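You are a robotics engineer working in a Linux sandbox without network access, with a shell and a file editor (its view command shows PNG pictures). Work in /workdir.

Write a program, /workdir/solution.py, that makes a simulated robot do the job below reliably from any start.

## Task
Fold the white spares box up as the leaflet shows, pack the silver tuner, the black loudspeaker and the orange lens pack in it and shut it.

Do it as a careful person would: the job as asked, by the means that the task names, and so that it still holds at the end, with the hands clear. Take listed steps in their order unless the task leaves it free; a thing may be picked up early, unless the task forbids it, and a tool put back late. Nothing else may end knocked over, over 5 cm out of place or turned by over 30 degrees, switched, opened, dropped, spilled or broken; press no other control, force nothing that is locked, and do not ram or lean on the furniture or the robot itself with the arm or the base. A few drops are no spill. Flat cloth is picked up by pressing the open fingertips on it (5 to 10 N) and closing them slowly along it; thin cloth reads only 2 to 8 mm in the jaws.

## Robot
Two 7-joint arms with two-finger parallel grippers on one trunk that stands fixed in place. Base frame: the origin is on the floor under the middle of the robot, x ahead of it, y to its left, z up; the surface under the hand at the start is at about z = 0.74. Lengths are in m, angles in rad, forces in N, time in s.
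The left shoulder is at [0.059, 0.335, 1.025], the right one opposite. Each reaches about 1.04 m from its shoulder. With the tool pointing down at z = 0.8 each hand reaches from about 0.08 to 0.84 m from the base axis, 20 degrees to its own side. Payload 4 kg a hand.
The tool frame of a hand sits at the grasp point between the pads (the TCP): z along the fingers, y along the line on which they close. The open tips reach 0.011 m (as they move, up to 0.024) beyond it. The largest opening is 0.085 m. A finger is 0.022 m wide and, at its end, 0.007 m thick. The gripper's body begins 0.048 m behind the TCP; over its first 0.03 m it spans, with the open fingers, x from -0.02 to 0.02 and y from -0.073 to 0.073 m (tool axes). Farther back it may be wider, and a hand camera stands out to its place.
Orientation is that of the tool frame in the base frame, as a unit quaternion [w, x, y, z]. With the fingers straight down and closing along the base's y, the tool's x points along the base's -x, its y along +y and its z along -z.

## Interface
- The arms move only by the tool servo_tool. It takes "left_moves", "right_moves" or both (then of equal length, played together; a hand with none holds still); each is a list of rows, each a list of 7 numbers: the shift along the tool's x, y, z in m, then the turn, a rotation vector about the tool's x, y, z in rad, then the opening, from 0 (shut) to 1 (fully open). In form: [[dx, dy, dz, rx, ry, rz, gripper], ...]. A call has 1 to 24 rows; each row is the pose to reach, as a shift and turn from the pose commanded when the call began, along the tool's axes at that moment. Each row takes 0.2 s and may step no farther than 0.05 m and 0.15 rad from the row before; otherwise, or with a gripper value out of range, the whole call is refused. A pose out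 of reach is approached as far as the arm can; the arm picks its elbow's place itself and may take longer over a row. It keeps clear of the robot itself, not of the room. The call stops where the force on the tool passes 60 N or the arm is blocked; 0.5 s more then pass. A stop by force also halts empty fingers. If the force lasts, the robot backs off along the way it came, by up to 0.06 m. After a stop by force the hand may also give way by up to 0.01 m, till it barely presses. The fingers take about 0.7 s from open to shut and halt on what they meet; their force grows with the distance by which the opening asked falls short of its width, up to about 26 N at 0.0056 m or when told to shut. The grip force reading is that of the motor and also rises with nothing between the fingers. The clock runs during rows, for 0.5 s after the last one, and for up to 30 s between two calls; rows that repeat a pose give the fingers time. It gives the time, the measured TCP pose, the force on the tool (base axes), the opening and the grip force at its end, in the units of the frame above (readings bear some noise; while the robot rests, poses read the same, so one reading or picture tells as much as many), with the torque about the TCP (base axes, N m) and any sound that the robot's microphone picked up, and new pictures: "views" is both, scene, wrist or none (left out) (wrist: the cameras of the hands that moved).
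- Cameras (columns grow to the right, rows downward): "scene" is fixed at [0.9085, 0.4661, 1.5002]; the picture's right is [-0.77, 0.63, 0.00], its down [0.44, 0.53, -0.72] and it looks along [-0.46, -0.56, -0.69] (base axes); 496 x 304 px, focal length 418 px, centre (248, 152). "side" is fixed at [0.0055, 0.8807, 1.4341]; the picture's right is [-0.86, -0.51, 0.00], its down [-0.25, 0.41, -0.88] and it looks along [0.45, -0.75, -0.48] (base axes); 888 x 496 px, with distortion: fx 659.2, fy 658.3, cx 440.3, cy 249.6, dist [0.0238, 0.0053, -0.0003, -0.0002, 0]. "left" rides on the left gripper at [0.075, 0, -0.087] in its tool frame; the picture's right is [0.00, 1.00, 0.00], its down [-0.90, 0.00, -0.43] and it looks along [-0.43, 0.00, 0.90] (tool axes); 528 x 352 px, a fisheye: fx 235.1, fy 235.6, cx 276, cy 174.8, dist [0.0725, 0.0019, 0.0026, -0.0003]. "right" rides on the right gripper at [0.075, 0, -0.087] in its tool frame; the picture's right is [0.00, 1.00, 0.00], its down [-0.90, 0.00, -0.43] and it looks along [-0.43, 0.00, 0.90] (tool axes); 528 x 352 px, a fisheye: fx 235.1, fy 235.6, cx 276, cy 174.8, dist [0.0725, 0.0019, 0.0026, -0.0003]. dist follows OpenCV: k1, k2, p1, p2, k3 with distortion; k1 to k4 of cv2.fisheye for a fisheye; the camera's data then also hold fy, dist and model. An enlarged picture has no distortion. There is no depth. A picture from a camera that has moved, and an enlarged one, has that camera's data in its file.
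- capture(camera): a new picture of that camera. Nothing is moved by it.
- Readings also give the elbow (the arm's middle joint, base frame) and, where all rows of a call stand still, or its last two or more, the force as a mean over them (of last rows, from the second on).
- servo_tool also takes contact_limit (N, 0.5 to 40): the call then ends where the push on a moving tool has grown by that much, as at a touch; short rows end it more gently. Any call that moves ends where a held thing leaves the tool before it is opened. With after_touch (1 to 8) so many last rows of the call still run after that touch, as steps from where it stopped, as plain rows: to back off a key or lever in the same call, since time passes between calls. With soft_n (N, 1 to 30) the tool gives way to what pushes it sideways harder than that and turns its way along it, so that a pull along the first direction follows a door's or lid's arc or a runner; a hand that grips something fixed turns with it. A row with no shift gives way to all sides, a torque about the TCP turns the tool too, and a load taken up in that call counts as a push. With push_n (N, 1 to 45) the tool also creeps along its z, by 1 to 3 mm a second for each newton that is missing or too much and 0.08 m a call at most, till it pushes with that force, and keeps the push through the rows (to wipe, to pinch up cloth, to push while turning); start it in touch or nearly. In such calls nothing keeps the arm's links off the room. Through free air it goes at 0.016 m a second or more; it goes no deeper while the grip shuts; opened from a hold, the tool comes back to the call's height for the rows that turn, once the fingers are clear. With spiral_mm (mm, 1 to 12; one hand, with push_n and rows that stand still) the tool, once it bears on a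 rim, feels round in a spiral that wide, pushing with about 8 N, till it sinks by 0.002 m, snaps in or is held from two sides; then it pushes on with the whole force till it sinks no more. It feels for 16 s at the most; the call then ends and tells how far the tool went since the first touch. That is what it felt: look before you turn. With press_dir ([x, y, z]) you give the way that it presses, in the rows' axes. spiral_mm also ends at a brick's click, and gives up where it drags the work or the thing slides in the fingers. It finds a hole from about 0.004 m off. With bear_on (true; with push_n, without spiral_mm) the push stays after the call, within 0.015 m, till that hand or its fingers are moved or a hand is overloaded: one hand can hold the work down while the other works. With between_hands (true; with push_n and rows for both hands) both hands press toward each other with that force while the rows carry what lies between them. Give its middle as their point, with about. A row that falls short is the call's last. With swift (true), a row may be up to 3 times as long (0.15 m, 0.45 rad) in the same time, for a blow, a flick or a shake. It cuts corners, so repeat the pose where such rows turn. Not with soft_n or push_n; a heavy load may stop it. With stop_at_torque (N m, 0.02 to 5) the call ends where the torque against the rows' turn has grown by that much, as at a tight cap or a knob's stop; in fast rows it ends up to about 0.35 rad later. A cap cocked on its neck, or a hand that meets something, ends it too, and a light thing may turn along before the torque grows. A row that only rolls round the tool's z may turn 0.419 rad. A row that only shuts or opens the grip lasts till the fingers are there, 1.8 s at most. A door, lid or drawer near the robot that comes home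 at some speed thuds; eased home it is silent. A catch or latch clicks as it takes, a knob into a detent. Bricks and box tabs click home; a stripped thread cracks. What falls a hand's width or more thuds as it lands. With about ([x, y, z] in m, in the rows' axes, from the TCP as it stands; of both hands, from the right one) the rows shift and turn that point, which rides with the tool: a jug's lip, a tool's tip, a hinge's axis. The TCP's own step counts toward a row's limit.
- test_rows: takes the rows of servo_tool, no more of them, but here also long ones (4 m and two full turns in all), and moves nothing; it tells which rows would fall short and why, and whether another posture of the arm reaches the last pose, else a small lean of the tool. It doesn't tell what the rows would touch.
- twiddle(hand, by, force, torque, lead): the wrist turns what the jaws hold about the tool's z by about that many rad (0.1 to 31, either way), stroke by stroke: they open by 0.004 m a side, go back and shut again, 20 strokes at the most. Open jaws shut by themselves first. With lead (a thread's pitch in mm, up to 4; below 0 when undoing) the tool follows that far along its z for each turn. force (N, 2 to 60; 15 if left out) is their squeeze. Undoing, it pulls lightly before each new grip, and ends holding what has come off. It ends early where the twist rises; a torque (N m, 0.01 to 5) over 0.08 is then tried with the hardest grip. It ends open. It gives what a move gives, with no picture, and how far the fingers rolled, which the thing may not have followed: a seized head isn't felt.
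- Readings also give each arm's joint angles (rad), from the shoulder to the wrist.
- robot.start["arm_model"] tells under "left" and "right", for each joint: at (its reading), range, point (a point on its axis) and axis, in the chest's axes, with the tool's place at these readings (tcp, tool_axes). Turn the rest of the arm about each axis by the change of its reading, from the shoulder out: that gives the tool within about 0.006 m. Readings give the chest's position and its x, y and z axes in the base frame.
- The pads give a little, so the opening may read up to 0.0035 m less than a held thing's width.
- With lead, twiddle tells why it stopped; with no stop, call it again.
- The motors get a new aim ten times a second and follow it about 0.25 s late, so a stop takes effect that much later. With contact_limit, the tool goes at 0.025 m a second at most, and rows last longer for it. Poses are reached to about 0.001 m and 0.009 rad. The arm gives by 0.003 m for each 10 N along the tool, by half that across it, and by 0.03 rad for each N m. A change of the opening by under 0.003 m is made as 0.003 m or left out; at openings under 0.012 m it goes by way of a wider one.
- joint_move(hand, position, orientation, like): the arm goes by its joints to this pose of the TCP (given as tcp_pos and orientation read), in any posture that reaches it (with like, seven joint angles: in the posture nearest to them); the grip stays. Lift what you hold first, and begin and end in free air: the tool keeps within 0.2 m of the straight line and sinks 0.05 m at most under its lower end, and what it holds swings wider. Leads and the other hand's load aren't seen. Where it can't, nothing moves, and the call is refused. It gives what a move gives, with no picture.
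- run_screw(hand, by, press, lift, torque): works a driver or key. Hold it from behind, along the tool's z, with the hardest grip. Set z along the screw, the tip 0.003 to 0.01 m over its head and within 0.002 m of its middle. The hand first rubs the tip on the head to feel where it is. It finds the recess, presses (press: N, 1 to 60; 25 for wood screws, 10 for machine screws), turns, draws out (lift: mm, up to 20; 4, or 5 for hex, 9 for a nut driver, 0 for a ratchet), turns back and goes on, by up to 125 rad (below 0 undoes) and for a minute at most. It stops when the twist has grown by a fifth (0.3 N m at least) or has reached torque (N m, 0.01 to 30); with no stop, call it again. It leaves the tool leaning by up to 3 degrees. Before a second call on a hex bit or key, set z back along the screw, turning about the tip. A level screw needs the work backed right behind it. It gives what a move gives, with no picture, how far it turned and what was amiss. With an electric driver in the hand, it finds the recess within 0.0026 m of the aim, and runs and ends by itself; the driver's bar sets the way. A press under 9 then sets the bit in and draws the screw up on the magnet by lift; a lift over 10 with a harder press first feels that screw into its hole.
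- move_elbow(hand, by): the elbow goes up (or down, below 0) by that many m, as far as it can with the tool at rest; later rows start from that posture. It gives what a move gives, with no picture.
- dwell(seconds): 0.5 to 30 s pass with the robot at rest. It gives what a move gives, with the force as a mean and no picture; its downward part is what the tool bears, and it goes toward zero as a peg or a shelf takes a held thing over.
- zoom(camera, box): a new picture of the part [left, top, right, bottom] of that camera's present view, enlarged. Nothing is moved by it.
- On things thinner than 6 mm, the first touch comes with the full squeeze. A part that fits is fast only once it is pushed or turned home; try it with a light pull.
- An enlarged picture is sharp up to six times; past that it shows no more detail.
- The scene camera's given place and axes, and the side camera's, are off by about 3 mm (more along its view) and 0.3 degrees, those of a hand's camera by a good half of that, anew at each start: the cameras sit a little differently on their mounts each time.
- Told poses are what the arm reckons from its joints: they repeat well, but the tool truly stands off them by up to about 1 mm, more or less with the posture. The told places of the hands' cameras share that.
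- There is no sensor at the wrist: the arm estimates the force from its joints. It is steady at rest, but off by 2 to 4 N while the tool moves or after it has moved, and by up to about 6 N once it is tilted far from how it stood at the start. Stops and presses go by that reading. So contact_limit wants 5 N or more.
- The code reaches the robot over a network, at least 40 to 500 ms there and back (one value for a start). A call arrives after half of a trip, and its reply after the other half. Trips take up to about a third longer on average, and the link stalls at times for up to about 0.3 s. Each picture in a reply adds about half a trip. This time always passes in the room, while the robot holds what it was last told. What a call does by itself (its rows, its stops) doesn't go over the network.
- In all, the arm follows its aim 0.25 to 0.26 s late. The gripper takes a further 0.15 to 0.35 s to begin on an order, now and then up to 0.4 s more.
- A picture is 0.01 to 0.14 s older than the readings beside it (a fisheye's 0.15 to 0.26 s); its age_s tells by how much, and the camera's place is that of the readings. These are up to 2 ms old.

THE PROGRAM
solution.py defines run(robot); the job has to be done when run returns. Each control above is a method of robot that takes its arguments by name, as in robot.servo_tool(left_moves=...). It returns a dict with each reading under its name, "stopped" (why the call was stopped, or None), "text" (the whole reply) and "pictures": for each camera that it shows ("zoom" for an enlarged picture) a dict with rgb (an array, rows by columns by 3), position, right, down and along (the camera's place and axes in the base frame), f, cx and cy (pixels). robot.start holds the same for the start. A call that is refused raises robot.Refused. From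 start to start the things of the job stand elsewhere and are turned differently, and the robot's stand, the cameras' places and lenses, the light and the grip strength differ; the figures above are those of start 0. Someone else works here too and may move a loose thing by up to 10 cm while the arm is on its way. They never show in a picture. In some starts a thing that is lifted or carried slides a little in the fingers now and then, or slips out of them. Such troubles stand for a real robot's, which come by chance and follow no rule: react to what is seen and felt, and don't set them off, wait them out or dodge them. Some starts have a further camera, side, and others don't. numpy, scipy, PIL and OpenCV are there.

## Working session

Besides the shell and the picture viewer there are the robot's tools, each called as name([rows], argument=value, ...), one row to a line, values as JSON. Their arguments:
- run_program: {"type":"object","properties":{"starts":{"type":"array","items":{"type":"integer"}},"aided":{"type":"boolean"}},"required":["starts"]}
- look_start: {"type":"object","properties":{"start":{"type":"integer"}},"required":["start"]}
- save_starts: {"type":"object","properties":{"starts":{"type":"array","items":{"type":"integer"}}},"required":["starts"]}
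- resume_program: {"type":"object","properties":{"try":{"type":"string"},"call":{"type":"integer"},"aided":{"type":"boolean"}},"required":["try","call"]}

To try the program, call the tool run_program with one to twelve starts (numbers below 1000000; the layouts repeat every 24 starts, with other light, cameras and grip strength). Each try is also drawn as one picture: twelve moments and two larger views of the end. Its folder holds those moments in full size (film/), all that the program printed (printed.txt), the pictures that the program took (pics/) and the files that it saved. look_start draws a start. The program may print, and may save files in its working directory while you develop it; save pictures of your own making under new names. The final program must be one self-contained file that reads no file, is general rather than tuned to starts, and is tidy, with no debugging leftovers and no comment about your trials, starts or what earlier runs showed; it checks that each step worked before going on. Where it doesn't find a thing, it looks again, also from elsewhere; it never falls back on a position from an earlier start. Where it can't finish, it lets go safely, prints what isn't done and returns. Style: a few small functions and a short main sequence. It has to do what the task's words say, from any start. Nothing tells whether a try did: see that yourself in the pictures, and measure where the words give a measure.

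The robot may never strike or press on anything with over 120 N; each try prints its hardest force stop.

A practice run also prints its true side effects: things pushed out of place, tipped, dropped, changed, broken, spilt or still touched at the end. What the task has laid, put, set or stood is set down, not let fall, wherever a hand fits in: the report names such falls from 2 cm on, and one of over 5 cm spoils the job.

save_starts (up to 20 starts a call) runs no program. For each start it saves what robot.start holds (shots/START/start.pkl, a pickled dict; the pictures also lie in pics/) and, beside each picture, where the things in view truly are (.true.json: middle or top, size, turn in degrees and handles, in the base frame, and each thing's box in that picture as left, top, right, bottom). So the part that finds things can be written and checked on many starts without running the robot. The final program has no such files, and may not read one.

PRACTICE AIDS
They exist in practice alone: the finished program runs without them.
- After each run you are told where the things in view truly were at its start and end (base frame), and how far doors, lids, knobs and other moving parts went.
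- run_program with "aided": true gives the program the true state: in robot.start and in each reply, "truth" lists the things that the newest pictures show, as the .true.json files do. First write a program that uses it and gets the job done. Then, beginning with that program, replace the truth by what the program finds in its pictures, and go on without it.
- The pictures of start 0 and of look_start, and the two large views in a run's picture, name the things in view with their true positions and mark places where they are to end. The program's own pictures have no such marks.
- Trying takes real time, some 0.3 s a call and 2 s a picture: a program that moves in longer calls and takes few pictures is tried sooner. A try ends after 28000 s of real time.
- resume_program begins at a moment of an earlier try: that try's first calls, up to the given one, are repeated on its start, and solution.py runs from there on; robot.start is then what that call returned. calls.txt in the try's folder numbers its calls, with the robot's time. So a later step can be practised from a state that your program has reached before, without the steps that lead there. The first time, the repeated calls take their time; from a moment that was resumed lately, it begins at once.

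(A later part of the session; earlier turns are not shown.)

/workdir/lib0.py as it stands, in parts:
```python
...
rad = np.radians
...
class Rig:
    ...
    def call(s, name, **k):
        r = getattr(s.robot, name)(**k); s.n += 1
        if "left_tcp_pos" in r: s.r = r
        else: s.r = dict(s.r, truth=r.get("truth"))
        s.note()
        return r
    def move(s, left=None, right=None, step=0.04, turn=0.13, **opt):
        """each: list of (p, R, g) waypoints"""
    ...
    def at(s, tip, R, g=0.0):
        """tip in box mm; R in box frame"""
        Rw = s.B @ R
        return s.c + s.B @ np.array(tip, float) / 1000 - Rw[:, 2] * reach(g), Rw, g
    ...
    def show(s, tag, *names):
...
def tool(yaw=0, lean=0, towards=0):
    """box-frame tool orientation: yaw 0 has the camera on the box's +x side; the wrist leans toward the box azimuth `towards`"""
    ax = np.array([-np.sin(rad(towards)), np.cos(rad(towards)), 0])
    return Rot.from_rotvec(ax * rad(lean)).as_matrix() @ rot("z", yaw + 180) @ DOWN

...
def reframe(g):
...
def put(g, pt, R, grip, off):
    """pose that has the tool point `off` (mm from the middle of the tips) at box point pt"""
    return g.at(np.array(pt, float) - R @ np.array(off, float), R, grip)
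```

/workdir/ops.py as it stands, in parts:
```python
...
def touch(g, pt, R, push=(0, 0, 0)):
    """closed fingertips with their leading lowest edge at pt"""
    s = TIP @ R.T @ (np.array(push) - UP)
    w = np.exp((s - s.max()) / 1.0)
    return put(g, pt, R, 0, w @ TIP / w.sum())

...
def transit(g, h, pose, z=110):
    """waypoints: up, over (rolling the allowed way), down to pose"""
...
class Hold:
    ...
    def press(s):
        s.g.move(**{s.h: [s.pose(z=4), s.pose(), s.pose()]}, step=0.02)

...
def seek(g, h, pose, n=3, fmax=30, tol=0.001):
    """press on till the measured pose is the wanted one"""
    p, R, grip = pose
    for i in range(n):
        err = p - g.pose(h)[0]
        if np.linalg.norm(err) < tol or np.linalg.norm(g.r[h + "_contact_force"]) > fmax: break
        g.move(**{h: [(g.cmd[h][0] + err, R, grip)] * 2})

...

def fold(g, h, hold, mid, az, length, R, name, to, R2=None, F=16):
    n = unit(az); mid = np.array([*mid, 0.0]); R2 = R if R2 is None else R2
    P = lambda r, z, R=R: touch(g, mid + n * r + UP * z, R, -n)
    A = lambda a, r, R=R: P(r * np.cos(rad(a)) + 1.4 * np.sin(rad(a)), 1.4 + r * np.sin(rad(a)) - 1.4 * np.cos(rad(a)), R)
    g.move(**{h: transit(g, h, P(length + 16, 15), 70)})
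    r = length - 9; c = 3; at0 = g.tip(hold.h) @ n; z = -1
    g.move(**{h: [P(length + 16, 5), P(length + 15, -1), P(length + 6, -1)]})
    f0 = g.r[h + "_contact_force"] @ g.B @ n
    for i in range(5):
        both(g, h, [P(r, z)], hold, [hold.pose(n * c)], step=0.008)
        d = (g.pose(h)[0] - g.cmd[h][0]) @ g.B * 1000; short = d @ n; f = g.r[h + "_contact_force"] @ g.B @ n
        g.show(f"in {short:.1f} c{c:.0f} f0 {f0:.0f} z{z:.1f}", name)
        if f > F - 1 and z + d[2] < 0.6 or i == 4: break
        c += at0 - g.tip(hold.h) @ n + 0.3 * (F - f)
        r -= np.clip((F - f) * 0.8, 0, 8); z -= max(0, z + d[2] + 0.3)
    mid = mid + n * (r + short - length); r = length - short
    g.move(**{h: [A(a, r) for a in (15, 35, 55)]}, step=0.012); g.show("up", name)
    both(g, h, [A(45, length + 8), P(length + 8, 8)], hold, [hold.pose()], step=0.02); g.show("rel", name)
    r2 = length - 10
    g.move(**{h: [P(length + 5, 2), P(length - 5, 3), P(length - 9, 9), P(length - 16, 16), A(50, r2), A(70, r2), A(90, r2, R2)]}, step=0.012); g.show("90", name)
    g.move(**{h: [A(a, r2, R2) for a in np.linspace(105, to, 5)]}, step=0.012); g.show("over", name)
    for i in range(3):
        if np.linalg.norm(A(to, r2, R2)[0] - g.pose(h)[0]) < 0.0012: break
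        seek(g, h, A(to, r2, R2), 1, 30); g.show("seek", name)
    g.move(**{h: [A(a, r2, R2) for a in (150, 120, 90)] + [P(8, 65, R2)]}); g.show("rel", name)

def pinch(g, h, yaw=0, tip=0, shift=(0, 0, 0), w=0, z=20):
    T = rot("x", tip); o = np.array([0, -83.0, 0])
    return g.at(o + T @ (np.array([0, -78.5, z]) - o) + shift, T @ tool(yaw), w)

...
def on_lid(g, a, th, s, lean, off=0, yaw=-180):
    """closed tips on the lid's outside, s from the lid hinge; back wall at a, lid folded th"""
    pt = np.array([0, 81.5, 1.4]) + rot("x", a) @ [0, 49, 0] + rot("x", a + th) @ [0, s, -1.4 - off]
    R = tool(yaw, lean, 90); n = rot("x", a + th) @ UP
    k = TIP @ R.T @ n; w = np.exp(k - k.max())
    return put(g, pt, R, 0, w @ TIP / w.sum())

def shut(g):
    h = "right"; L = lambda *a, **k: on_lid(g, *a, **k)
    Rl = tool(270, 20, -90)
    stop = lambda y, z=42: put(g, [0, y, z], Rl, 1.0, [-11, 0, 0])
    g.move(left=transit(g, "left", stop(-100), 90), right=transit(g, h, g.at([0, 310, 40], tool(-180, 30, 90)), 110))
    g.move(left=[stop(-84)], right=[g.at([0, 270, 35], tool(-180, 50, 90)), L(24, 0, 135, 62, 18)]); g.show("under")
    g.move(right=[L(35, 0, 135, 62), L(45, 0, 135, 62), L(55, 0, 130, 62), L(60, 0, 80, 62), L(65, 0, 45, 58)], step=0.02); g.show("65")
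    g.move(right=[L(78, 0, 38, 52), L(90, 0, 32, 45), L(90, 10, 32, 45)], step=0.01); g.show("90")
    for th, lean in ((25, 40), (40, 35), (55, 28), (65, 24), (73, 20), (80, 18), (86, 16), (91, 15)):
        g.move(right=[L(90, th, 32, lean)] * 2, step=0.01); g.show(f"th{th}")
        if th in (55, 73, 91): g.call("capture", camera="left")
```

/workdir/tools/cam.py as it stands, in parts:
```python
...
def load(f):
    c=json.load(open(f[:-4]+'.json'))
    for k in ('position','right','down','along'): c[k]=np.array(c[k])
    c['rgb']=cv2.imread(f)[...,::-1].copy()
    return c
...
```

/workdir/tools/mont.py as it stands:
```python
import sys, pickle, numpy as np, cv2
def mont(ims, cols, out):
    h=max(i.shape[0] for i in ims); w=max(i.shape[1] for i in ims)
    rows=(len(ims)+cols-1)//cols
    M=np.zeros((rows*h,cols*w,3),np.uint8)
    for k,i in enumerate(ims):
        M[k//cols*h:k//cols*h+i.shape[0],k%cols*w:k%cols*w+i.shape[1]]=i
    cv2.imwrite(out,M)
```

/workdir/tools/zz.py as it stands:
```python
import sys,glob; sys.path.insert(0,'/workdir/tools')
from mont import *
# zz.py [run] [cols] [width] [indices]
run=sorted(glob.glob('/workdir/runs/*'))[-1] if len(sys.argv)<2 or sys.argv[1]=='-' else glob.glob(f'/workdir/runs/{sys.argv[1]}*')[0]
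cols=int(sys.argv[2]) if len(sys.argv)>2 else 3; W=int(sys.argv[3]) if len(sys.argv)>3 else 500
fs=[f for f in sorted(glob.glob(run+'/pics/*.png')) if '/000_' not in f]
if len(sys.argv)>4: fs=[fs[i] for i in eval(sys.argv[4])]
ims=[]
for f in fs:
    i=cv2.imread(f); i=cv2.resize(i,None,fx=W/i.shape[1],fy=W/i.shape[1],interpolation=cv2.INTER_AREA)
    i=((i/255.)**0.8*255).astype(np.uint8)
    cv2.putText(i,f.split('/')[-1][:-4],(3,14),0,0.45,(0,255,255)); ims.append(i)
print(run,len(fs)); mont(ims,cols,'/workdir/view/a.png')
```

```bash
cd /workdir; ls runs | head -8; for r in runs/00[1-4]*; do ls $r/pics | grep png | tr '\n' ' '; echo; done; cat shots/0/pics/*scene.true.json | python3 -c "
import json,sys
d=json.load(sys.stdin)
d=d if isinstance(d,list) else d.get('things',d)
for t in d:
    if any(k in t['name'] for k in ('lid','inside','leaflet')) or t['name']=='white spares box': print(t)
"
```

```text
003_start0
004_start0
005_start0
006_start0
007_start0
008_start0
009_start0
010_start0
000_left.png 000_right.png 000_scene.png 000_side.png 002_right.png 003_zoom.png 004_zoom.png 005_zoom.png 006_zoom.png 007_zoom.png 009_right.png 010_zoom.png 
000_left.png 000_right.png 000_scene.png 000_side.png 002_right.png 003_zoom.png 004_zoom.png 005_zoom.png 006_zoom.png 007_zoom.png 008_zoom.png 009_zoom.png 010_zoom.png 011_zoom.png 012_zoom.png 013_zoom.png 014_zoom.png 
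{'name': 'white spares box', 'centre': [0.559, -0.215, 0.741], 'size': [0.173, 0.163, 0.003], 'yaw': -179.0, 'tilt': 0, 'foot_top_z': [0.74, 0.743], 'box': [137, 135, 230, 202]}
{'name': 'white spares box inside', 'top': [0.559, -0.217, 0.743], 'size': [0.146, 0.126], 'yaw': -179.0}
{'name': 'white spares box right lid wing', 'centre': [0.462, -0.428, 0.741], 'handles': [[0.449, -0.439, 0.741]], 'moves': 'turns', 'axis': [-0.02, 1.0, 0.0], 'pivot': [0.481, -0.424, 0.741], 'now': 0.0, 'shut_open': [90.0, 0.0], 'box': [155, 100, 184, 126]}
{'name': 'white spares box lid', 'centre': [0.563, -0.422, 0.741], 'moves': 'turns', 'axis': [-1.0, -0.02, 0.0], 'pivot': [0.562, -0.346, 0.741], 'now': 0.0, 'shut_open': [90.0, 0.0], 'box': [102, 102, 181, 153]}
```

```bash
cd /workdir; python3 tools/zz.py 003 3 520 "[1,2,3,4,5]"; python3 - <<'EOF'
import json,glob
seen=set()
for f in glob.glob('/workdir/shots/*/pics/*.true.json'):
    d=json.load(open(f)); d=d if isinstance(d,list) else d.get('things',d)
    if 'shots/0/' not in f: continue
    for t in d:
        if t['name'] not in seen: seen.add(t['name']); print(t['name'], t.get('centre'), t.get('handles'))
EOF
```

```text
/workdir/runs/003_start0 5
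white spares box [0.559, -0.215, 0.741] None
silver tuner [0.513, 0.183, 0.748] None
white spares box inside None None
black loudspeaker [0.691, 0.078, 0.749] None
orange lens pack [0.531, 0.071, 0.75] None
white spares box right back ear [0.45, -0.323, 0.741] [[0.455, -0.344, 0.741]]
white spares box right side [0.448, -0.217, 0.741] None
white spares box back wall [0.561, -0.321, 0.741] None
white spares box right lid wing [0.462, -0.428, 0.741] [[0.449, -0.439, 0.741]]
black panel frame [0.516, 0.365, 0.744] None
white spares box lid [0.563, -0.422, 0.741] None
white spares box right front ear [0.446, -0.11, 0.741] [[0.45, -0.087, 0.741]]
white spares box front wall [0.557, -0.109, 0.741] None
white spares box left back ear [0.672, -0.319, 0.741] [[0.663, -0.34, 0.741]]
white spares box left side [0.67, -0.213, 0.741] None
small diffuser [0.696, 0.355, 0.761] None
```

View /workdir/view/a.png

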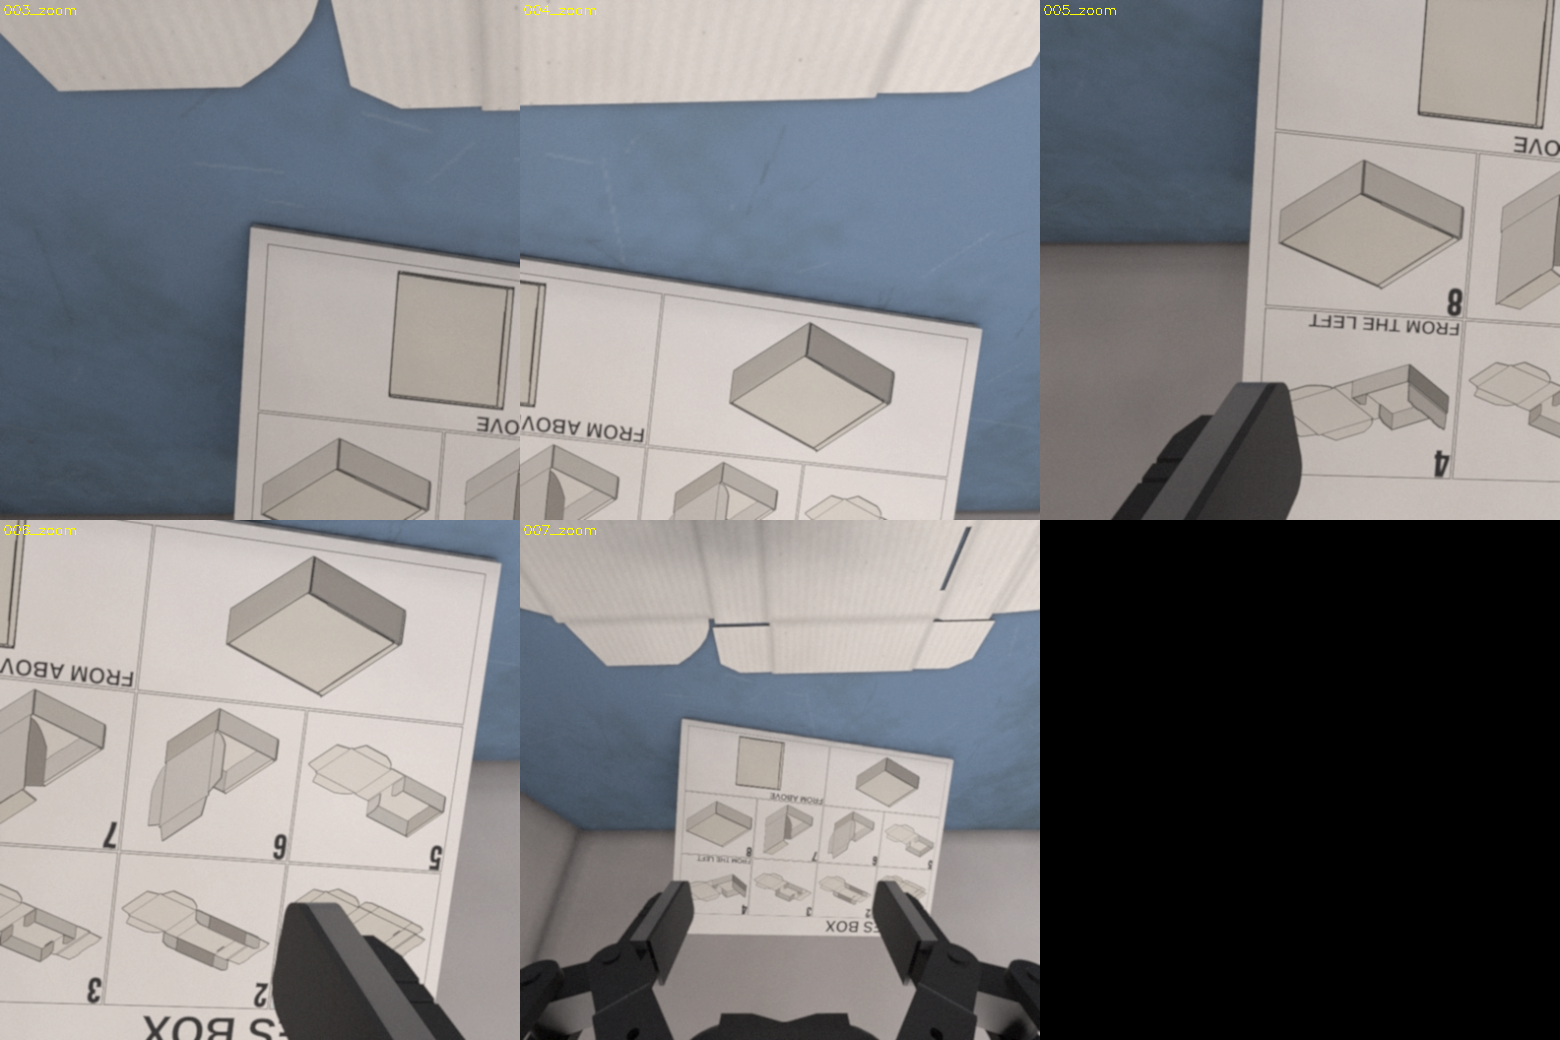

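```bash
cd /workdir; cat > e.py <<'EOF'
def run(robot):
    g = Rig(robot); reframe(g); g.eyes = "side"
    L = lambda *a, **k: on_lid(g, *a, **k)
    g.cmd["right"] = L(90, 91, 32, 15)[:2]
    g.move(right=[L(90, 95, 34, 25)] * 2)
    R = tool(0, 25, -90)
    p, R0 = g.cmd["left"]; g.move(left=[(p + [0, 0.02, 0.04], R0, 1)] )
    g.move(left=[g.at([0, -110, 100], tool(270, 25, -90))]); R = tool(270, 25, -90)
    g.show("pre", "lid", "back wall")
    for z in (65, 55, 50, 45, 40, 35, 28, 20):
        g.move(left=[touch(g, [0, -58, z], R)] * 2, step=0.01); g.show(f"z{z}", "lid", "back wall", "lid flap")
    g.move(right=[L(90, 60, 40, 25), g.at([0, 150, 200], tool(-180, 25, 90))], step=0.02); g.show("up", "lid", "back wall")
    g.move(left=[touch(g, [0, -58, 60], R), touch(g, [0, -58, 80], R)], step=0.01); g.show("up", "lid", "back wall")
EOF
cat lib0.py ops.py e.py > solution.py
```

```text
(no output)
```

resume_program(try="050_start0", call=173, aided=true)

```text
start 0: the program ran to its end; ended at 304 s after 24 calls; force stops 0; side effects: sb box lid is still touched; picture: runs/052_start0/film.png
truly, at the start (base frame, m): white spares box middle [0.559, -0.215, 0.741], turned -179.0 degrees; silver tuner middle [0.513, 0.183, 0.748], turned 106.0 degrees; white spares box inside top [0.559, -0.217, 0.743], turned -179.0 degrees; black loudspeaker middle [0.691, 0.078, 0.749], turned -34.0 degrees; orange lens pack middle [0.531, 0.071, 0.75], turned 28.0 degrees; white spares box right back ear middle [0.45, -0.323, 0.741], turned to 0.0 degrees (shut 90.0, open 0.0); white spares box right side middle [0.448, -0.217, 0.741], turned to 0.0 degrees (shut 90.0, open 0.0); white spares box back wall middle [0.561, -0.321, 0.741],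 turned to -0.0 degrees (shut 90.0, open 0.0); white spares box right lid wing middle [0.462, -0.428, 0.741], turned to 0.0 degrees (shut 90.0, open 0.0); black panel frame middle [0.516, 0.365, 0.744], turned -90.0 degrees; white spares box lid middle [0.563, -0.422, 0.741], turned to 0.0 degrees (shut 90.0, open 0.0); white spares box right front ear middle [0.446, -0.11, 0.741], turned to -0.0 degrees (shut 90.0, open 0.0); white spares box front wall middle [0.557, -0.109, 0.741], turned to -0.0 degrees (shut 90.0, open 0.0); white spares box left back ear middle [0.672, -0.319, 0.741], turned to 0.0 degrees (shut 90.0, open 0.0); white spares box left side middle [0.67, -0.213, 0.741], turned to 0.0 degrees (shut 90.0, open 0.0); small diffuser middle [0.696, 0.355, 0.761], turned -90.0 degrees
truly, at the end (base frame, m): white spares box middle [0.526, -0.104, 0.741], turned -178.0 degrees; silver tuner middle [0.513, 0.183, 0.748], turned 106.0 degrees; black loudspeaker middle [0.691, 0.078, 0.749], turned -34.0 degrees; orange lens pack middle [0.531, 0.071, 0.75], turned 28.0 degrees; white spares box lid flap middle [0.524, -0.038, 0.8], turned to 97.5 degrees (shut 90.0, open 0.0); white spares box wall top middle [0.523, -0.026, 0.791], turned to 86.8 degrees (shut 90.0, open 0.0); white spares box lid middle [0.527, -0.114, 0.805], turned to 82.3 degrees (shut 90.0, open 0.0); white spares box front wall middle [0.523, -0.023, 0.766], turned to 89.4 degrees (shut 90.0, open 0.0); white spares box left lid wing middle [0.609, -0.104, 0.788], turned to 87.9 degrees (shut 90.0, open 0.0); white spares box right lid wing middle [0.444, -0.111, 0.788], turned to 88.4 degrees (shut 90.0, open 0.0); white spares box left side middle [0.613, -0.101, 0.766],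 turned to 90.0 degrees (shut 90.0, open 0.0); white spares box right side middle [0.44, -0.108, 0.766], turned to 89.9 degrees (shut 90.0, open 0.0); white spares box back wall middle [0.53, -0.188, 0.766], turned to 86.4 degrees (shut 90.0, open 0.0); leaflet middle [0.889, -0.226, 0.873], turned -101.0 degrees; black panel frame middle [0.516, 0.365, 0.744], turned -90.0 degrees; small diffuser middle [0.696, 0.355, 0.761], turned -90.0 degrees
truly, parts that move: white spares box right back ear turns from 90 (shut) to 0 (open) degrees: 0 at the start, 0 to 0 on the way, 0 at the end; white spares box right side turns from 90 (shut) to 0 (open) degrees: 0 at the start, 0 to 89.9 on the way, 89.9 at the end; white spares box back wall turns from 90 (shut) to 0 (open) degrees: -0 at the start, -0 to 90.5 on the way, 86.4 at the end; white spares box right lid wing turns from 90 (shut) to 0 (open) degrees: 0 at the start, 0 to 88.6 on the way, 88.4 at the end; white spares box lid turns from 90 (shut) to 0 (open) degrees: 0 at the start, 0 to 95.1 on the way, 82.3 at the end; white spares box right front ear turns from 90 (shut) to 0 (open) degrees: -0 at the start, -0 to -0 on the way, -0 at the end; white spares box front wall turns from 90 (shut) to 0 (open) degrees: -0 at the start, -0 to 90.4 on the way, 89.4 at the end; white spares box left back ear turns from 90 (shut) to 0 (open) degrees: 0 at the start, 0 to 90.5 on the way, 89.4 at the end
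[4] 288s pre: L[-0.0, -109.6, 100.4] F[-1, 0, -2] R[-0.8, 43.6, 53.0] F[-2, -1, 3] box[1, 1, 1] y-178 t0 WT=87 LF=97 FW=89 L=90 BW=90 LBE=90 LLW=88 RLW=89 LS=90 RS=90 
[6] 290s z65: L[0.7, -47.6, 69.1] F[0, 0, -2] R[-0.7, 43.6, 53.0] F[-2, -1, 2] box[1, 1, 1] y-178 t0 LF=97 L=90 BW=90 
[8] 292s z55: L[0.6, -48.0, 59.3] F[0, 0, -1] R[-0.7, 43.6, 53.0] F[-2, -1, 2] box[1, 1, 1] y-178 t0 LF=97 L=90 BW=90 
[10] 293s z50: L[0.4, -47.7, 54.3] F[-1, 0, -1] R[-0.5, 43.7, 52.8] F[-2, 0, 2] box[1, 1, 1] y-178 t0 LF=97 L=90 BW=90 
[12] 294s z45: L[0.1, -47.3, 49.7] F[0, 0, -1] R[-0.5, 43.6, 52.3] F[-2, 0, 1] box[1, 1, 1] y-178 t0 LF=97 L=92 BW=90 
[14] 295s z40: L[-0.2, -46.6, 49.4] F[0, 0, 6] R[-0.5, 43.6, 52.6] F[-2, -1, 0] box[1, 1, 1] y-178 t0 LF=97 L=93 BW=90 
[16] 296s z35: L[-0.2, -46.5, 49.2] F[3, -1, 12] R[-0.4, 43.6, 52.7] F[-2, -1, 0] box[1, 1, 1] y-178 t0 LF=97 L=93 BW=90 
[18] 297s z28: L[-0.1, -44.7, 48.8] F[6, -2, 23] R[-0.2, 43.5, 52.8] F[-2, -1, 0] box[1, 1, 1] y-178 t0 LF=95 L=95 BW=88 
[20] 298s z20: L[-0.1, -44.7, 48.7] F[9, -5, 35] R[-0.0, 43.6, 52.6] F[-2, -1, 0] box[1, 1, 1] y-178 t0 LF=95 L=95 BW=88 
[22] 302s up: L[-0.4, -44.5, 48.7] F[9, -5, 34] R[-0.5, 152.5, 200.3] F[1, 0, -1] box[1, 1, 1] y-178 t0 L=95 BW=88 
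[24] 304s up: L[0.5, -47.8, 85.1] F[1, 1, -1] R[-0.9, 152.5, 199.3] F[0, 1, 0] box[1, 1, 1] y-178 t0 LF=98 L=82 BW=86
```

```bash
cd /workdir; python3 - <<'EOF'
s=open('/workdir/ops.py').read()
i=s.index('    for th, lean in ((25, 40)')
s=s[:i]+'''    for a, th, sd, lean in ((90, 25, 32, 40), (90, 40, 32, 35), (90, 55, 30, 28), (88, 65, 26, 24), (84, 75, 24, 22), (82, 84, 24, 22), (82, 92, 24, 22), (84, 96, 26, 22), (90, 94, 30, 22), (90, 95, 40, 22), (90, 94, 60, 22), (90, 94, 80, 22)):
        g.move(right=[L(a, th, sd, lean)] * 2, step=0.01); g.show(f"th{a} {th}")
    g.move(right=[L(90, 80, 80, 22), L(90, 60, 80, 22), g.at([0, 150, 200], tool(-180, 25, 90))], step=0.02); g.show("up", "lid", "back wall")
'''
open('/workdir/ops.py','w').write(s)
EOF
cat > e.py <<'EOF'
def run(robot):
    g = Rig(robot); reframe(g); g.eyes = "side"; shut(g)
EOF
cat lib0.py ops.py e.py > solution.py; tail -1 runs/049_start0/calls.txt
```

```text
143 254.2 s capture
```

resume_program(try="049_start0", call=143, aided=true)

```text
start 0: the program ran to its end; ended at 290 s after 35 calls; force stops 1, the hardest at 63 N; side effects: none; picture: runs/053_start0/film.png
truly, at the start (base frame, m): white spares box middle [0.559, -0.215, 0.741], turned -179.0 degrees; silver tuner middle [0.513, 0.183, 0.748], turned 106.0 degrees; white spares box inside top [0.559, -0.217, 0.743], turned -179.0 degrees; black loudspeaker middle [0.691, 0.078, 0.749], turned -34.0 degrees; orange lens pack middle [0.531, 0.071, 0.75], turned 28.0 degrees; white spares box right back ear middle [0.45, -0.323, 0.741], turned to 0.0 degrees (shut 90.0, open 0.0); white spares box right side middle [0.448, -0.217, 0.741], turned to 0.0 degrees (shut 90.0, open 0.0); white spares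 box back wall middle [0.561, -0.321, 0.741], turned to -0.0 degrees (shut 90.0, open 0.0); white spares box right lid wing middle [0.462, -0.428, 0.741], turned to 0.0 degrees (shut 90.0, open 0.0); black panel frame middle [0.516, 0.365, 0.744], turned -90.0 degrees; white spares box lid middle [0.563, -0.422, 0.741], turned to 0.0 degrees (shut 90.0, open 0.0); white spares box right front ear middle [0.446, -0.11, 0.741], turned to -0.0 degrees (shut 90.0, open 0.0); white spares box front wall middle [0.557, -0.109, 0.741], turned to -0.0 degrees (shut 90.0, open 0.0); white spares box left back ear middle [0.672, -0.319, 0.741], turned to 0.0 degrees (shut 90.0, open 0.0); white spares box left side middle [0.67, -0.213, 0.741], turned to 0.0 degrees (shut 90.0, open 0.0); small diffuser middle [0.696, 0.355, 0.761], turned -90.0 degrees
truly, at the end (base frame, m): white spares box middle [0.533, -0.077, 0.741], turned -177.0 degrees; silver tuner middle [0.513, 0.183, 0.748], turned 106.0 degrees; white spares box inside top [0.533, -0.079, 0.743], turned -177.0 degrees; black loudspeaker middle [0.691, 0.078, 0.749], turned -34.0 degrees; orange lens pack middle [0.531, 0.071, 0.75], turned 28.0 degrees; white spares box wall top middle [0.528, 0.002, 0.791], turned to 87.0 degrees (shut 90.0, open 0.0); white spares box front wall middle [0.528, 0.005, 0.766], turned to 89.4 degrees (shut 90.0, open 0.0); white spares box inner wall middle [0.528, -0.002, 0.767], turned to 92.2 degrees (shut 90.0, open 0.0); white spares box lid flap middle [0.542, -0.235, 0.926], turned to 89.0 degrees (shut 90.0, open 0.0); white spares box left front ear middle [0.586, 0.005, 0.767], turned to 89.6 degrees (shut 90.0, open 0.0); white spares box right front ear middle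 [0.471, -0.002, 0.766], turned to 89.6 degrees (shut 90.0, open 0.0); white spares box lid middle [0.541, -0.223, 0.847], turned to 20.0 degrees (shut 90.0, open 0.0); white spares box left side middle [0.619, -0.072, 0.766], turned to 89.0 degrees (shut 90.0, open 0.0); white spares box right side middle [0.446, -0.082, 0.766], turned to 89.8 degrees (shut 90.0, open 0.0); white spares box right lid wing middle [0.456, -0.212, 0.858], turned to 84.8 degrees (shut 90.0, open 0.0); white spares box left lid wing middle [0.626, -0.202, 0.858], turned to 77.7 degrees (shut 90.0, open 0.0)
truly, parts that move: white spares box right back ear turns from 90 (shut) to 0 (open) degrees: 0 at the start, 0 to 144.8 on the way, 109.3 at the end; white spares box right side turns from 90 (shut) to 0 (open) degrees: 0 at the start, 0 to 90 on the way, 89.8 at the end; white spares box back wall turns from 90 (shut) to 0 (open) degrees: -0 at the start, -0 to 92.2 on the way, 91.2 at the end; white spares box right lid wing turns from 90 (shut) to 0 (open) degrees: 0 at the start, 0 to 162.7 on the way, 84.8 at the end; white spares box lid turns from 90 (shut) to 0 (open) degrees: 0 at the start, -1 to 40.8 on the way, 20 at the end; white spares box right front ear turns from 90 (shut) to 0 (open) degrees: -0 at the start, -0 to 90.9 on the way, 89.6 at the end; white spares box front wall turns from 90 (shut) to 0 (open) degrees: -0 at the start, -0 to 90.6 on the way, 89.4 at the end; white spares box left back ear turns from 90 (shut) to 0 (open) degrees: 0 at the start, 0 to 144.9 on the way, 88.7 at the end
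[5] 267s under: L[0.6, -94.5, 38.0] F[0, 1, 0] R[0.2, 260.9, 52.5] F[-3, 2, -2] box[0, 0, 1] y-178 t0 LF=89 LLW=84 BW=24 RLW=85 LS=90 RS=90 WT=87 IW=92 FW=89 RFE=90 
[7] 271s 65: L[0.5, -94.7, 38.0] F[0, 0, 0] R[-0.3, 126.3, 80.8] F[-1, 2, -1] box[-1, -2, 2] y-178 t0 L=4 BW=62 LBE=88 RBE=88 
[9] 273s 90: L[0.7, -94.8, 37.9] F[0, -1, 0] R[-0.2, 82.5, 78.9] F[-1, 2, 1] box[0, -2, 2] y-178 t0 BW=89 LBE=90 RBE=90 
[11] 274s th90 25: L[0.7, -95.4, 37.8] F[0, -2, 0] R[-0.7, 76.7, 76.8] F[-4, 5, 1] box[0, -4, 2] y-178 t0 L=10 
[13] 275s th90 40: L[0.6, -96.3, 37.8] F[0, -3, 1] R[-1.0, 69.8, 74.6] F[0, 5, 3] box[0, -5, 1] y-178 t0 L=21 
[15] 276s th90 55: L[0.7, -95.5, 37.7] F[1, -2, 0] R[-1.0, 63.9, 69.0] F[-2, 2, 3] box[0, -4, 1] y-178 t0 L=40 
[17] 277s th88 65: L[0.8, -95.5, 37.8] F[0, -2, 0] R[-1.4, 64.1, 68.2] F[1, 3, 9] box[0, -4, 1] y-178 t0 
[19] 278s th84 75: L[0.7, -95.5, 37.8] F[0, -2, 0] R[-1.7, 65.5, 66.8] F[1, 4, 8] box[0, -4, 1] y-178 t0 
[21] 279s th82 84: L[0.6, -95.9, 37.8] F[0, -3, 0] R[-1.9, 64.6, 66.4] F[1, 9, 11] box[0, -5, 1] y-178 t0 LBE=92 RBE=92 
[23] 280s th82 92: L[0.5, -96.6, 38.0] F[0, -3, 0] R[-2.2, 63.7, 66.0] F[3, 11, 18] box[-1, -5, 1] y-178 t0 BW=91 LBE=98 RBE=97 
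[25] 281s th84 96: L[-0.1, -97.9, 37.9] F[0, -5, 1] R[-2.9, 62.1, 66.0] F[4, 15, 22] box[-1, -6, 1] y-178 t0 LLW=82 LBE=107 RBE=106 
[27] 282s th90 94: L[-1.5, -102.0, 37.8] F[0, -11, 1] R[-4.9, 57.4, 65.9] F[3, 21, 23] box[-3, -11, 1] y-177 t0 LBE=116 RBE=116 
[29] 284s th90 95: L[-2.4, -106.1, 37.7] F[0, -17, 1] R[-6.3, 53.2, 65.7] F[4, 29, 26] box[-4, -14, 1] y-177 t0 LLW=80 LBE=122 RBE=121 
[31] 285s th90 94: L[-4.9, -115.6, 37.6] F[1, -30, 4] R[-9.6, 42.9, 65.6] F[1, 41, 28] box[-7, -24, 1] y-177 t0 LBE=145 RBE=145 
   > stopped in row 4 (right hand): the force on the tool passed its limit at 63 N (the readings are from after the stop)
[33] 286s th90 94: L[-6.2, -122.1, 37.9] F[1, -2, -2] R[-10.8, 38.8, 67.6] F[-1, 4, 3] box[-9, -30, 1] y-177 t0 LLW=78 LBE=109 RBE=109 
[35] 290s up: L[-6.5, -120.6, 37.7] F[0, 1, -2] R[0.4, 149.3, 197.1] F[-2, 0, 1] box[-9, -27, 1] y-177 t0 L=20 LBE=89
```

```bash
cd /workdir; grep -E "over|seek|rel" runs/050_start0/printed.txt | head -16 | cut -c1-170; grep -E "RLW" runs/042_start0/printed.txt | cut -c1-170
```

```text
[12] 211s rel: L[-5.1, 204.2, 3.6] F[2, -6, 27] R[139.4, 209.9, 8.4] F[-2, -1, 2] box[-4, 12, 37] y-177 t26 RLW=16 
[14] 215s over: L[-5.1, 204.3, 3.6] F[2, -6, 27] R[56.5, 204.0, 11.1] F[-3, 0, 4] box[-4, 12, 37] y-177 t26 RLW=166 
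[15] 216s seek: L[-5.2, 204.3, 3.6] F[2, -6, 27] R[57.4, 203.6, 9.2] F[-3, 2, 4] box[-4, 12, 37] y-177 t26 RLW=169 
[16] 218s rel: L[-5.2, 204.3, 3.6] F[2, -6, 27] R[97.4, 203.5, 68.4] F[-2, 1, 0] box[-4, 12, 37] y-177 t26 RLW=89 
[25] 229s rel: L[-15.4, 206.8, 3.9] F[-12, 7, 20] R[-145.3, 209.9, 8.1] F[-1, 0, 3] box[-2, 10, 36] y-177 t25 LLW=22 
[27] 233s over: L[-13.0, 206.1, 3.8] F[-8, 4, 22] R[-63.8, 203.8, 12.5] F[-1, -2, 6] box[0, 9, 36] y-178 t25 LLW=162 
[28] 234s seek: L[-12.9, 206.1, 3.8] F[-9, 4, 22] R[-63.0, 204.1, 8.8] F[1, 0, 5] box[0, 9, 36] y-178 t25 LLW=169 
[29] 236s rel: L[-12.9, 206.1, 3.8] F[-9, 4, 22] R[-102.7, 203.6, 68.3] F[-1, -1, 0] box[0, 9, 36] y-178 t25 LLW=87 
[36] 246s rel: L[-12.7, 206.1, 3.8] F[-8, 3, 22] R[-0.3, 343.9, 7.9] F[-2, -1, 1] box[1, 9, 36] y-178 t25 LF=20 
[38] 250s over: L[-12.6, 206.1, 3.8] F[-8, 3, 22] R[-0.4, 264.7, 6.5] F[-1, 3, 5] box[1, 9, 36] y-178 t25 LF=172 
[39] 251s seek: L[-12.5, 206.1, 3.8] F[-8, 3, 22] R[-0.4, 264.7, 6.3] F[0, 2, 9] box[1, 9, 36] y-178 t25 LF=172 
[40] 252s seek: L[-12.5, 206.1, 3.8] F[-9, 3, 22] R[-0.4, 264.7, 6.1] F[1, 2, 13] box[1, 9, 36] y-178 t25 LF=172 
[41] 253s seek: L[-12.5, 206.1, 3.8] F[-9, 3, 22] R[-0.4, 264.7, 6.1] F[2, 2, 15] box[1, 9, 36] y-178 t25 LF=172 
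[42] 255s rel: L[-12.1, 206.0, 4.0] F[-8, 2, 22] R[-0.2, 303.6, 64.9] F[-1, -1, 0] box[1, 9, 36] y-178 t25 LF=98 
[4] 195s in 4.4: L[-2.6, 114.8, 4.9] F[4, -5, 35] R[131.8, 195.9, 0.6] F[8, 2, 3] box[-1, 1, 1] y-178 t0 RLW=0 
[5] 196s in 7.9: L[-6.4, 114.4, 5.0] F[-1, -3, 34] R[127.0, 196.8, 0.5] F[14, 5, 6] box[-3, 1, 1] y-177 t0 RLW=0 
[6] 196s in 9.6: L[-9.2, 113.3, 5.0] F[-4, -3, 32] R[123.2, 197.4, 0.3] F[17, 5, 8] box[-5, 0, 1] y-176 t0 RLW=0 
[8] 198s up: L[-13.3, 112.0, 5.0] F[-7, -4, 31] R[110.1, 197.2, 21.6] F[17, 6, 6] box[-8, -1, 1] y-175 t0 RLW=32 
[9] 200s 90: L[-13.2, 111.5, 4.9] F[-7, -10, 33] R[79.0, 196.2, 41.2] F[4, 4, 14] box[-8, -1, 1] y-175 t0 RLW=83 
[10] 201s over: L[-13.1, 112.2, 4.5] F[-8, -4, 32] R[45.6, 194.3, 11.5] F[-2, 1, 4] box[-8, -1, 1] y-175 t0 RLW=164 
[11] 202s seek: L[-13.1, 112.3, 4.5] F[-8, -3, 32] R[45.2, 194.0, 9.7] F[-3, 0, 5] box[-8, -1, 1] y-175 t0 RLW=166 
[12] 203s seek: L[-13.1, 112.3, 4.5] F[-8, -3, 32] R[47.0, 193.7, 9.3] F[-3, -1, 4] box[-8, -1, 1] y-175 t0 RLW=166 
[13] 204s rel: L[6.0, 126.7, 11.3] F[13, -2, 41] R[85.2, 200.1, 49.7] F[-14, 2, -41] box[4, 10, 1] y-175 t0 RLW=91 
```

```bash
cd /workdir; python3 - <<'EOF'
s=open('/workdir/ops.py').read()
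s=s.replace('''        seek(g, h, A(to, r2, R2), 1, 30); g.show("seek", name)
''','''        seek(g, h, A(to, r2, R2), 1, 30); g.show("seek", name)
    if wait: g.call("dwell", seconds=wait); g.show("wait", name)
''').replace("R2=None, F=16):","R2=None, F=16, wait=0):")
open('/workdir/ops.py','w').write(s)
EOF
cat > e.py <<'EOF'
def run(robot):
    g = Rig(robot); reframe(g)
    g.move(right=[g.at([0, 310, 50], tool(-180, 45, 90)), g.at([0, 345, 50], tool(-180, 20, 90)), g.at([0, 350, 130], tool(-180, 15, 90))])
    g.move(left=[pinch(g, "left", w=0.4)] * 3 + [pinch(g, "left", w=0.4, z=80)])
    H = Hold(g, "left", (0, 195), -90, 0, lean=35, depth=30)
    Q = lambda a: touch(g, [0, 81.5 + 113.5 * np.cos(rad(a)), 113.5 * np.sin(rad(a)) + 3], H.R)
    g.move(left=[Q(90), Q(70), Q(45)])
    g.move(left=[Q(a) for a in (30, 20, 10, 1)], step=0.015); H.press()
    fold(g, "right", H, (82, 210), 0, 42, tool(-180), "right lid wing", 173, tool(-180, 20, 90), wait=8)
    fold(g, "right", H, (-82, 210), 180, 42, tool(-180), "left lid wing", 182, tool(-180, 20, 90))
    fold(g, "right", H, (0, 292), 90, 40.6, tool(-270), "lid flap", 168)
    g.move(left=[Q(a) for a in (0, 10, 20, 30, 45, 60)], step=0.015); g.show("free")
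    g.call("capture", camera="side"); g.show("end")
    reframe(g); g.eyes = "side"; shut(g)
EOF
cat lib0.py ops.py e.py > solution.py
```

```text
(no output)
```

resume_program(try="047_start0", call=101, aided=true)

```text
start 0: the program ran to its end; ended at 300 s after 76 calls; force stops 0; side effects: none; picture: runs/054_start0/film.png
truly, at the start (base frame, m): white spares box middle [0.559, -0.215, 0.741], turned -179.0 degrees; silver tuner middle [0.513, 0.183, 0.748], turned 106.0 degrees; white spares box inside top [0.559, -0.217, 0.743], turned -179.0 degrees; black loudspeaker middle [0.691, 0.078, 0.749], turned -34.0 degrees; orange lens pack middle [0.531, 0.071, 0.75], turned 28.0 degrees; white spares box right back ear middle [0.45, -0.323, 0.741], turned to 0.0 degrees (shut 90.0, open 0.0); white spares box right side middle [0.448, -0.217, 0.741], turned to 0.0 degrees (shut 90.0, open 0.0); white spares box back wall middle [0.561, -0.321, 0.741], turned to -0.0 degrees (shut 90.0, open 0.0); white spares box right lid wing middle [0.462, -0.428, 0.741], turned to 0.0 degrees (shut 90.0, open 0.0); black panel frame middle [0.516, 0.365, 0.744], turned -90.0 degrees; white spares box lid middle [0.563, -0.422, 0.741], turned to 0.0 degrees (shut 90.0, open 0.0); white spares box right front ear middle [0.446, -0.11, 0.741], turned to -0.0 degrees (shut 90.0, open 0.0); white spares box front wall middle [0.557, -0.109, 0.741], turned to -0.0 degrees (shut 90.0, open 0.0); white spares box left back ear middle [0.672, -0.319, 0.741], turned to 0.0 degrees (shut 90.0, open 0.0); white spares box left side middle [0.67, -0.213, 0.741], turned to 0.0 degrees (shut 90.0, open 0.0); small diffuser middle [0.696, 0.355,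 0.761], turned -90.0 degrees
truly, at the end (base frame, m): white spares box middle [0.53, -0.106, 0.741], turned -178.0 degrees; silver tuner middle [0.513, 0.183, 0.748], turned 106.0 degrees; white spares box inside top [0.53, -0.108, 0.743], turned -178.0 degrees; black loudspeaker middle [0.691, 0.078, 0.749], turned -34.0 degrees; orange lens pack middle [0.531, 0.071, 0.75], turned 28.0 degrees; white spares box wall top middle [0.527, -0.028, 0.791], turned to 86.7 degrees (shut 90.0, open 0.0); white spares box front wall middle [0.527, -0.024, 0.766], turned to 89.4 degrees (shut 90.0, open 0.0); white spares box inner wall middle [0.527, -0.032, 0.767], turned to 92.4 degrees (shut 90.0, open 0.0); white spares box right front ear middle [0.47, -0.03, 0.766], turned to 89.6 degrees (shut 90.0, open 0.0); white spares box lid flap middle [0.534, -0.194, 0.935], turned to 81.9 degrees (shut 90.0, open 0.0); white spares box lid middle [0.535, -0.216, 0.856], turned to 41.1 degrees (shut 90.0, open 0.0); white spares box left side middle [0.617, -0.103, 0.766], turned to 89.9 degrees (shut 90.0, open 0.0); white spares box right side middle [0.444, -0.11, 0.766], turned to 89.9 degrees (shut 90.0, open 0.0); white spares box left lid wing middle [0.614, -0.195, 0.859], turned to 97.2 degrees (shut 90.0, open 0.0); white spares box right lid wing middle [0.455, -0.201, 0.859], turned to 100.3 degrees (shut 90.0, open 0.0); white spares box left back ear middle [0.593, -0.183, 0.766], turned to 88.7 degrees (shut 90.0, open 0.0)
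truly, parts that move: white spares box right back ear turns from 90 (shut) to 0 (open) degrees: 0 at the start, 0 to 124.6 on the way, 124.6 at the end; white spares box right side turns from 90 (shut) to 0 (open) degrees: 0 at the start, 0 to 90 on the way, 89.9 at the end; white spares box back wall turns from 90 (shut) to 0 (open) degrees: -0 at the start, -0 to 91.8 on the way, 91.8 at the end; white spares box right lid wing turns from 90 (shut) to 0 (open) degrees: 0 at the start, 0 to 168.4 on the way, 100.3 at the end; white spares box lid turns from 90 (shut) to 0 (open) degrees: 0 at the start, -0.9 to 73.7 on the way, 41.1 at the end; white spares box right front ear turns from 90 (shut) to 0 (open) degrees: -0 at the start, -0 to 90.9 on the way, 89.6 at the end; white spares box front wall turns from 90 (shut) to 0 (open) degrees: -0 at the start, -0 to 90.6 on the way, 89.4 at the end; white spares box left back ear turns from 90 (shut) to 0 (open) degrees: 0 at the start, 0 to 125.3 on the way, 88.7 at the end
 y-178 t25 LF=89 
[37] 260s over: L[-11.5, 206.2, 3.9] F[-7, 1, 23] R[-0.8, 267.9, 10.7] F[-1, 2, 5] box[-3, 11, 36] y-178 t25 LF=164 
[38] 261s seek: L[-11.5, 206.2, 3.9] F[-7, 1, 23] R[-0.7, 267.9, 9.5] F[-3, 0, 5] box[-3, 11, 36] y-178 t25 LF=166 
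[39] 263s rel: L[-11.4, 206.2, 3.9] F[-7, 1, 23] R[-0.4, 304.8, 65.1] F[-2, 0, 2] box[-3, 11, 36] y-178 t25 LF=88 
[40] 266s free: L[0.9, 144.4, 104.5] F[-1, 0, -1] R[-0.6, 305.0, 64.8] F[-3, 0, 2] box[-1, 1, 1] y-178 t0 BW=24 
[41] 266s end: L[0.9, 144.4, 104.5] F[-1, 0, -1] R[-0.6, 305.0, 64.8] F[-3, 0, 2] box[-1, 1, 1] y-178 t0 
[46] 279s under: L[-0.3, -94.2, 38.5] F[-1, 0, -1] R[-0.5, 261.4, 52.9] F[-1, 0, -2] box[0, 0, 1] y-178 t0 FW=89 RFE=90 
[48] 282s 65: L[-0.2, -94.4, 38.6] F[-1, 0, -2] R[-0.3, 126.2, 80.7] F[-1, 2, -2] box[0, -2, 2] y-178 t0 L=4 BW=62 
[50] 284s 90: L[-0.3, -94.7, 38.6] F[-1, -1, -2] R[-0.7, 82.2, 78.0] F[-1, 3, -2] box[0, -2, 2] y-178 t0 RBE=90 BW=89 
[52] 285s th90 25: L[-0.6, -95.7, 38.3] F[0, -2, -1] R[-0.7, 76.0, 76.8] F[0, 5, 1] box[0, -4, 2] y-178 t0 L=10 LBE=90 
[54] 286s th90 40: L[-0.5, -96.7, 38.3] F[0, -4, 0] R[-1.2, 70.2, 74.1] F[0, 5, 0] box[-1, -5, 1] y-178 t0 L=20 
[56] 287s th90 55: L[-0.5, -96.3, 38.3] F[0, -4, 0] R[-1.3, 64.5, 68.9] F[-1, 2, 3] box[-1, -5, 1] y-178 t0 L=38 
[58] 288s th88 65: L[-0.4, -96.3, 38.3] F[0, -3, -1] R[-1.5, 63.5, 65.8] F[-1, 2, 6] box[-1, -5, 1] y-178 t0 L=45 
[60] 289s th84 75: L[-0.5, -96.2, 38.4] F[0, -3, -1] R[-1.4, 64.1, 64.4] F[-3, 3, 5] box[0, -4, 1] y-178 t0 L=48 
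[62] 290s th82 84: L[-0.5, -96.1, 38.4] F[0, -3, -1] R[-1.6, 62.2, 62.0] F[-1, 4, 4] box[0, -4, 1] y-178 t0 L=55 
[64] 291s th82 92: L[-0.5, -96.1, 38.4] F[0, -3, -1] R[-1.5, 60.2, 59.1] F[-4, 4, 4] box[0, -4, 1] y-178 t0 L=65 
[66] 292s th84 96: L[-0.6, -96.6, 38.4] F[0, -3, 0] R[-1.9, 57.0, 57.1] F[-3, 6, 6] box[-1, -5, 1] y-178 t0 L=73 
[68] 293s th90 94: L[-1.0, -98.5, 38.0] F[0, -5, 0] R[-2.9, 51.2, 57.8] F[-2, 10, 7] box[-1, -7, 1] y-178 t0 LBE=96 RBE=96 BW=91 
[70] 294s th90 95: L[-1.4, -100.2, 38.1] F[0, -8, 0] R[-3.8, 45.0, 58.5] F[1, 15, 14] box[-2, -9, 1] y-177 t0 LBE=112 RBE=112 
[72] 296s th90 94: L[-2.3, -103.7, 38.2] F[0, -13, 1] R[-6.1, 29.8, 61.7] F[-1, 24, 20] box[-3, -13, 1] y-177 t0 LBE=117 RBE=117 
[74] 297s th90 94: L[-2.8, -106.9, 38.2] F[0, -18, 2] R[-8.5, 15.0, 64.7] F[1, 29, 27] box[-3, -16, 1] y-177 t0 LBE=125 RBE=125 
[76] 300s up: L[-0.3, -94.6, 38.4] F[0, 0, -1] R[-0.4, 149.8, 201.0] F[-3, -1, -2] box[2, -2, 1] y-178 t0 LF=82 L=41 LBE=89
```

```bash
cd /workdir; grep -E "over|seek|rel|wait" runs/054_start0/printed.txt | head -19 | sed 's/L\[[^R]*R\[/R[/' | cut -c1-170
```

```text
[11] 211s rel: R[139.4, 210.4, 8.1] F[-2, 0, 2] box[-3, 11, 37] y-177 t26 RLW=17 
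[13] 215s over: R[57.1, 203.9, 11.0] F[-2, 1, 3] box[-3, 11, 37] y-177 t26 RLW=166 
[14] 216s seek: R[57.8, 203.7, 9.8] F[-4, 2, 3] box[-3, 11, 37] y-177 t26 RLW=168 
[15] 225s wait: R[57.9, 203.8, 9.7] F[-3, 2, 3] box[-3, 12, 37] y-177 t26 RLW=168 
[16] 226s rel: R[97.7, 203.9, 68.1] F[-1, -2, -1] box[-3, 12, 37] y-177 t26 RLW=101 
[23] 236s rel: R[-144.5, 209.7, 9.2] F[-1, 0, 0] box[-4, 11, 36] y-178 t25 LLW=23 
[25] 240s over: R[-63.0, 203.8, 8.0] F[-2, 1, 2] box[-4, 11, 36] y-178 t25 LLW=172 
[26] 241s seek: R[-63.0, 203.9, 7.5] F[-1, 2, 8] box[-4, 11, 36] y-178 t25 LLW=172 
[27] 242s seek: R[-62.9, 204.0, 6.8] F[2, 3, 14] box[-4, 11, 36] y-178 t25 LLW=172 
[28] 243s seek: R[-62.9, 204.0, 6.7] F[3, 3, 19] box[-4, 11, 36] y-178 t25 LLW=172 
[29] 246s rel: R[-102.8, 203.6, 67.2] F[0, 0, 1] box[-4, 11, 36] y-178 t25 LLW=97 
[35] 256s rel: R[-0.6, 345.6, 9.0] F[0, -2, 1] box[-4, 11, 36] y-178 t25 LF=20 
[37] 260s over: R[-0.8, 267.9, 10.7] F[-1, 2, 5] box[-3, 11, 36] y-178 t25 LF=164 
[38] 261s seek: R[-0.7, 267.9, 9.5] F[-3, 0, 5] box[-3, 11, 36] y-178 t25 LF=166 
[39] 263s rel: R[-0.4, 304.8, 65.1] F[-2, 0, 2] box[-3, 11, 36] y-178 t25 LF=88 
```

```bash
cd /workdir; python3 - <<'EOF'
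s=open('/workdir/ops.py').read()
i=s.index('def shut(g)')
s=s[:i]+'''def shut(g):
    h = "right"; L = lambda *a, **k: on_lid(g, *a, **k)
    Rl = tool(270, 35, -90)
    stop = lambda dy, dz=0: put(g, [0, -71 + dy, 61.2 + dz], Rl, 0.5, [-11, 0, 0])
    g.move(left=transit(g, "left", stop(-15, 10), 90), right=transit(g, h, g.at([0, 310, 40], tool(-180, 30, 90)), 110))
    g.move(left=[stop(-10), stop(0)], right=[g.at([0, 270, 35], tool(-180, 50, 90)), L(24, 0, 135, 62, 18)]); g.show("under")
    g.move(right=[L(35, 0, 135, 62), L(45, 0, 135, 62), L(55, 0, 130, 62), L(60, 0, 80, 62), L(65, 0, 45, 58)], step=0.02); g.show("65")
    g.move(right=[L(78, 0, 40, 52), L(90, 0, 38, 45), L(90, 10, 38, 45)], step=0.01); g.show("90")
    for th, lean in ((25, 40), (40, 35), (55, 28), (65, 24), (73, 22), (80, 22), (86, 22), (91, 22), (96, 22)):
        g.move(right=[L(90, th, 38, lean)] * 2, step=0.01); g.show(f"th{th}", "lid flap")
    g.move(left=[stop(-20, 10)]); g.show("off")
    g.move(right=[L(90, 93, 60, 22), L(90, 93, 100, 22), L(90, 94, 100, 22), L(90, 94, 100, 22)], step=0.01); g.show("slide", "lid")
    g.move(right=[L(90, 80, 100, 22), L(90, 60, 100, 22), g.at([0, 150, 200], tool(-180, 25, 90))], step=0.02); g.show("up", "lid", "back wall")
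'''
open('/workdir/ops.py','w').write(s)
EOF
cat > e.py <<'EOF'
def run(robot):
    g = Rig(robot); reframe(g); g.eyes = "side"; shut(g)
EOF
cat lib0.py ops.py e.py > solution.py
```

```text
(no output)
```

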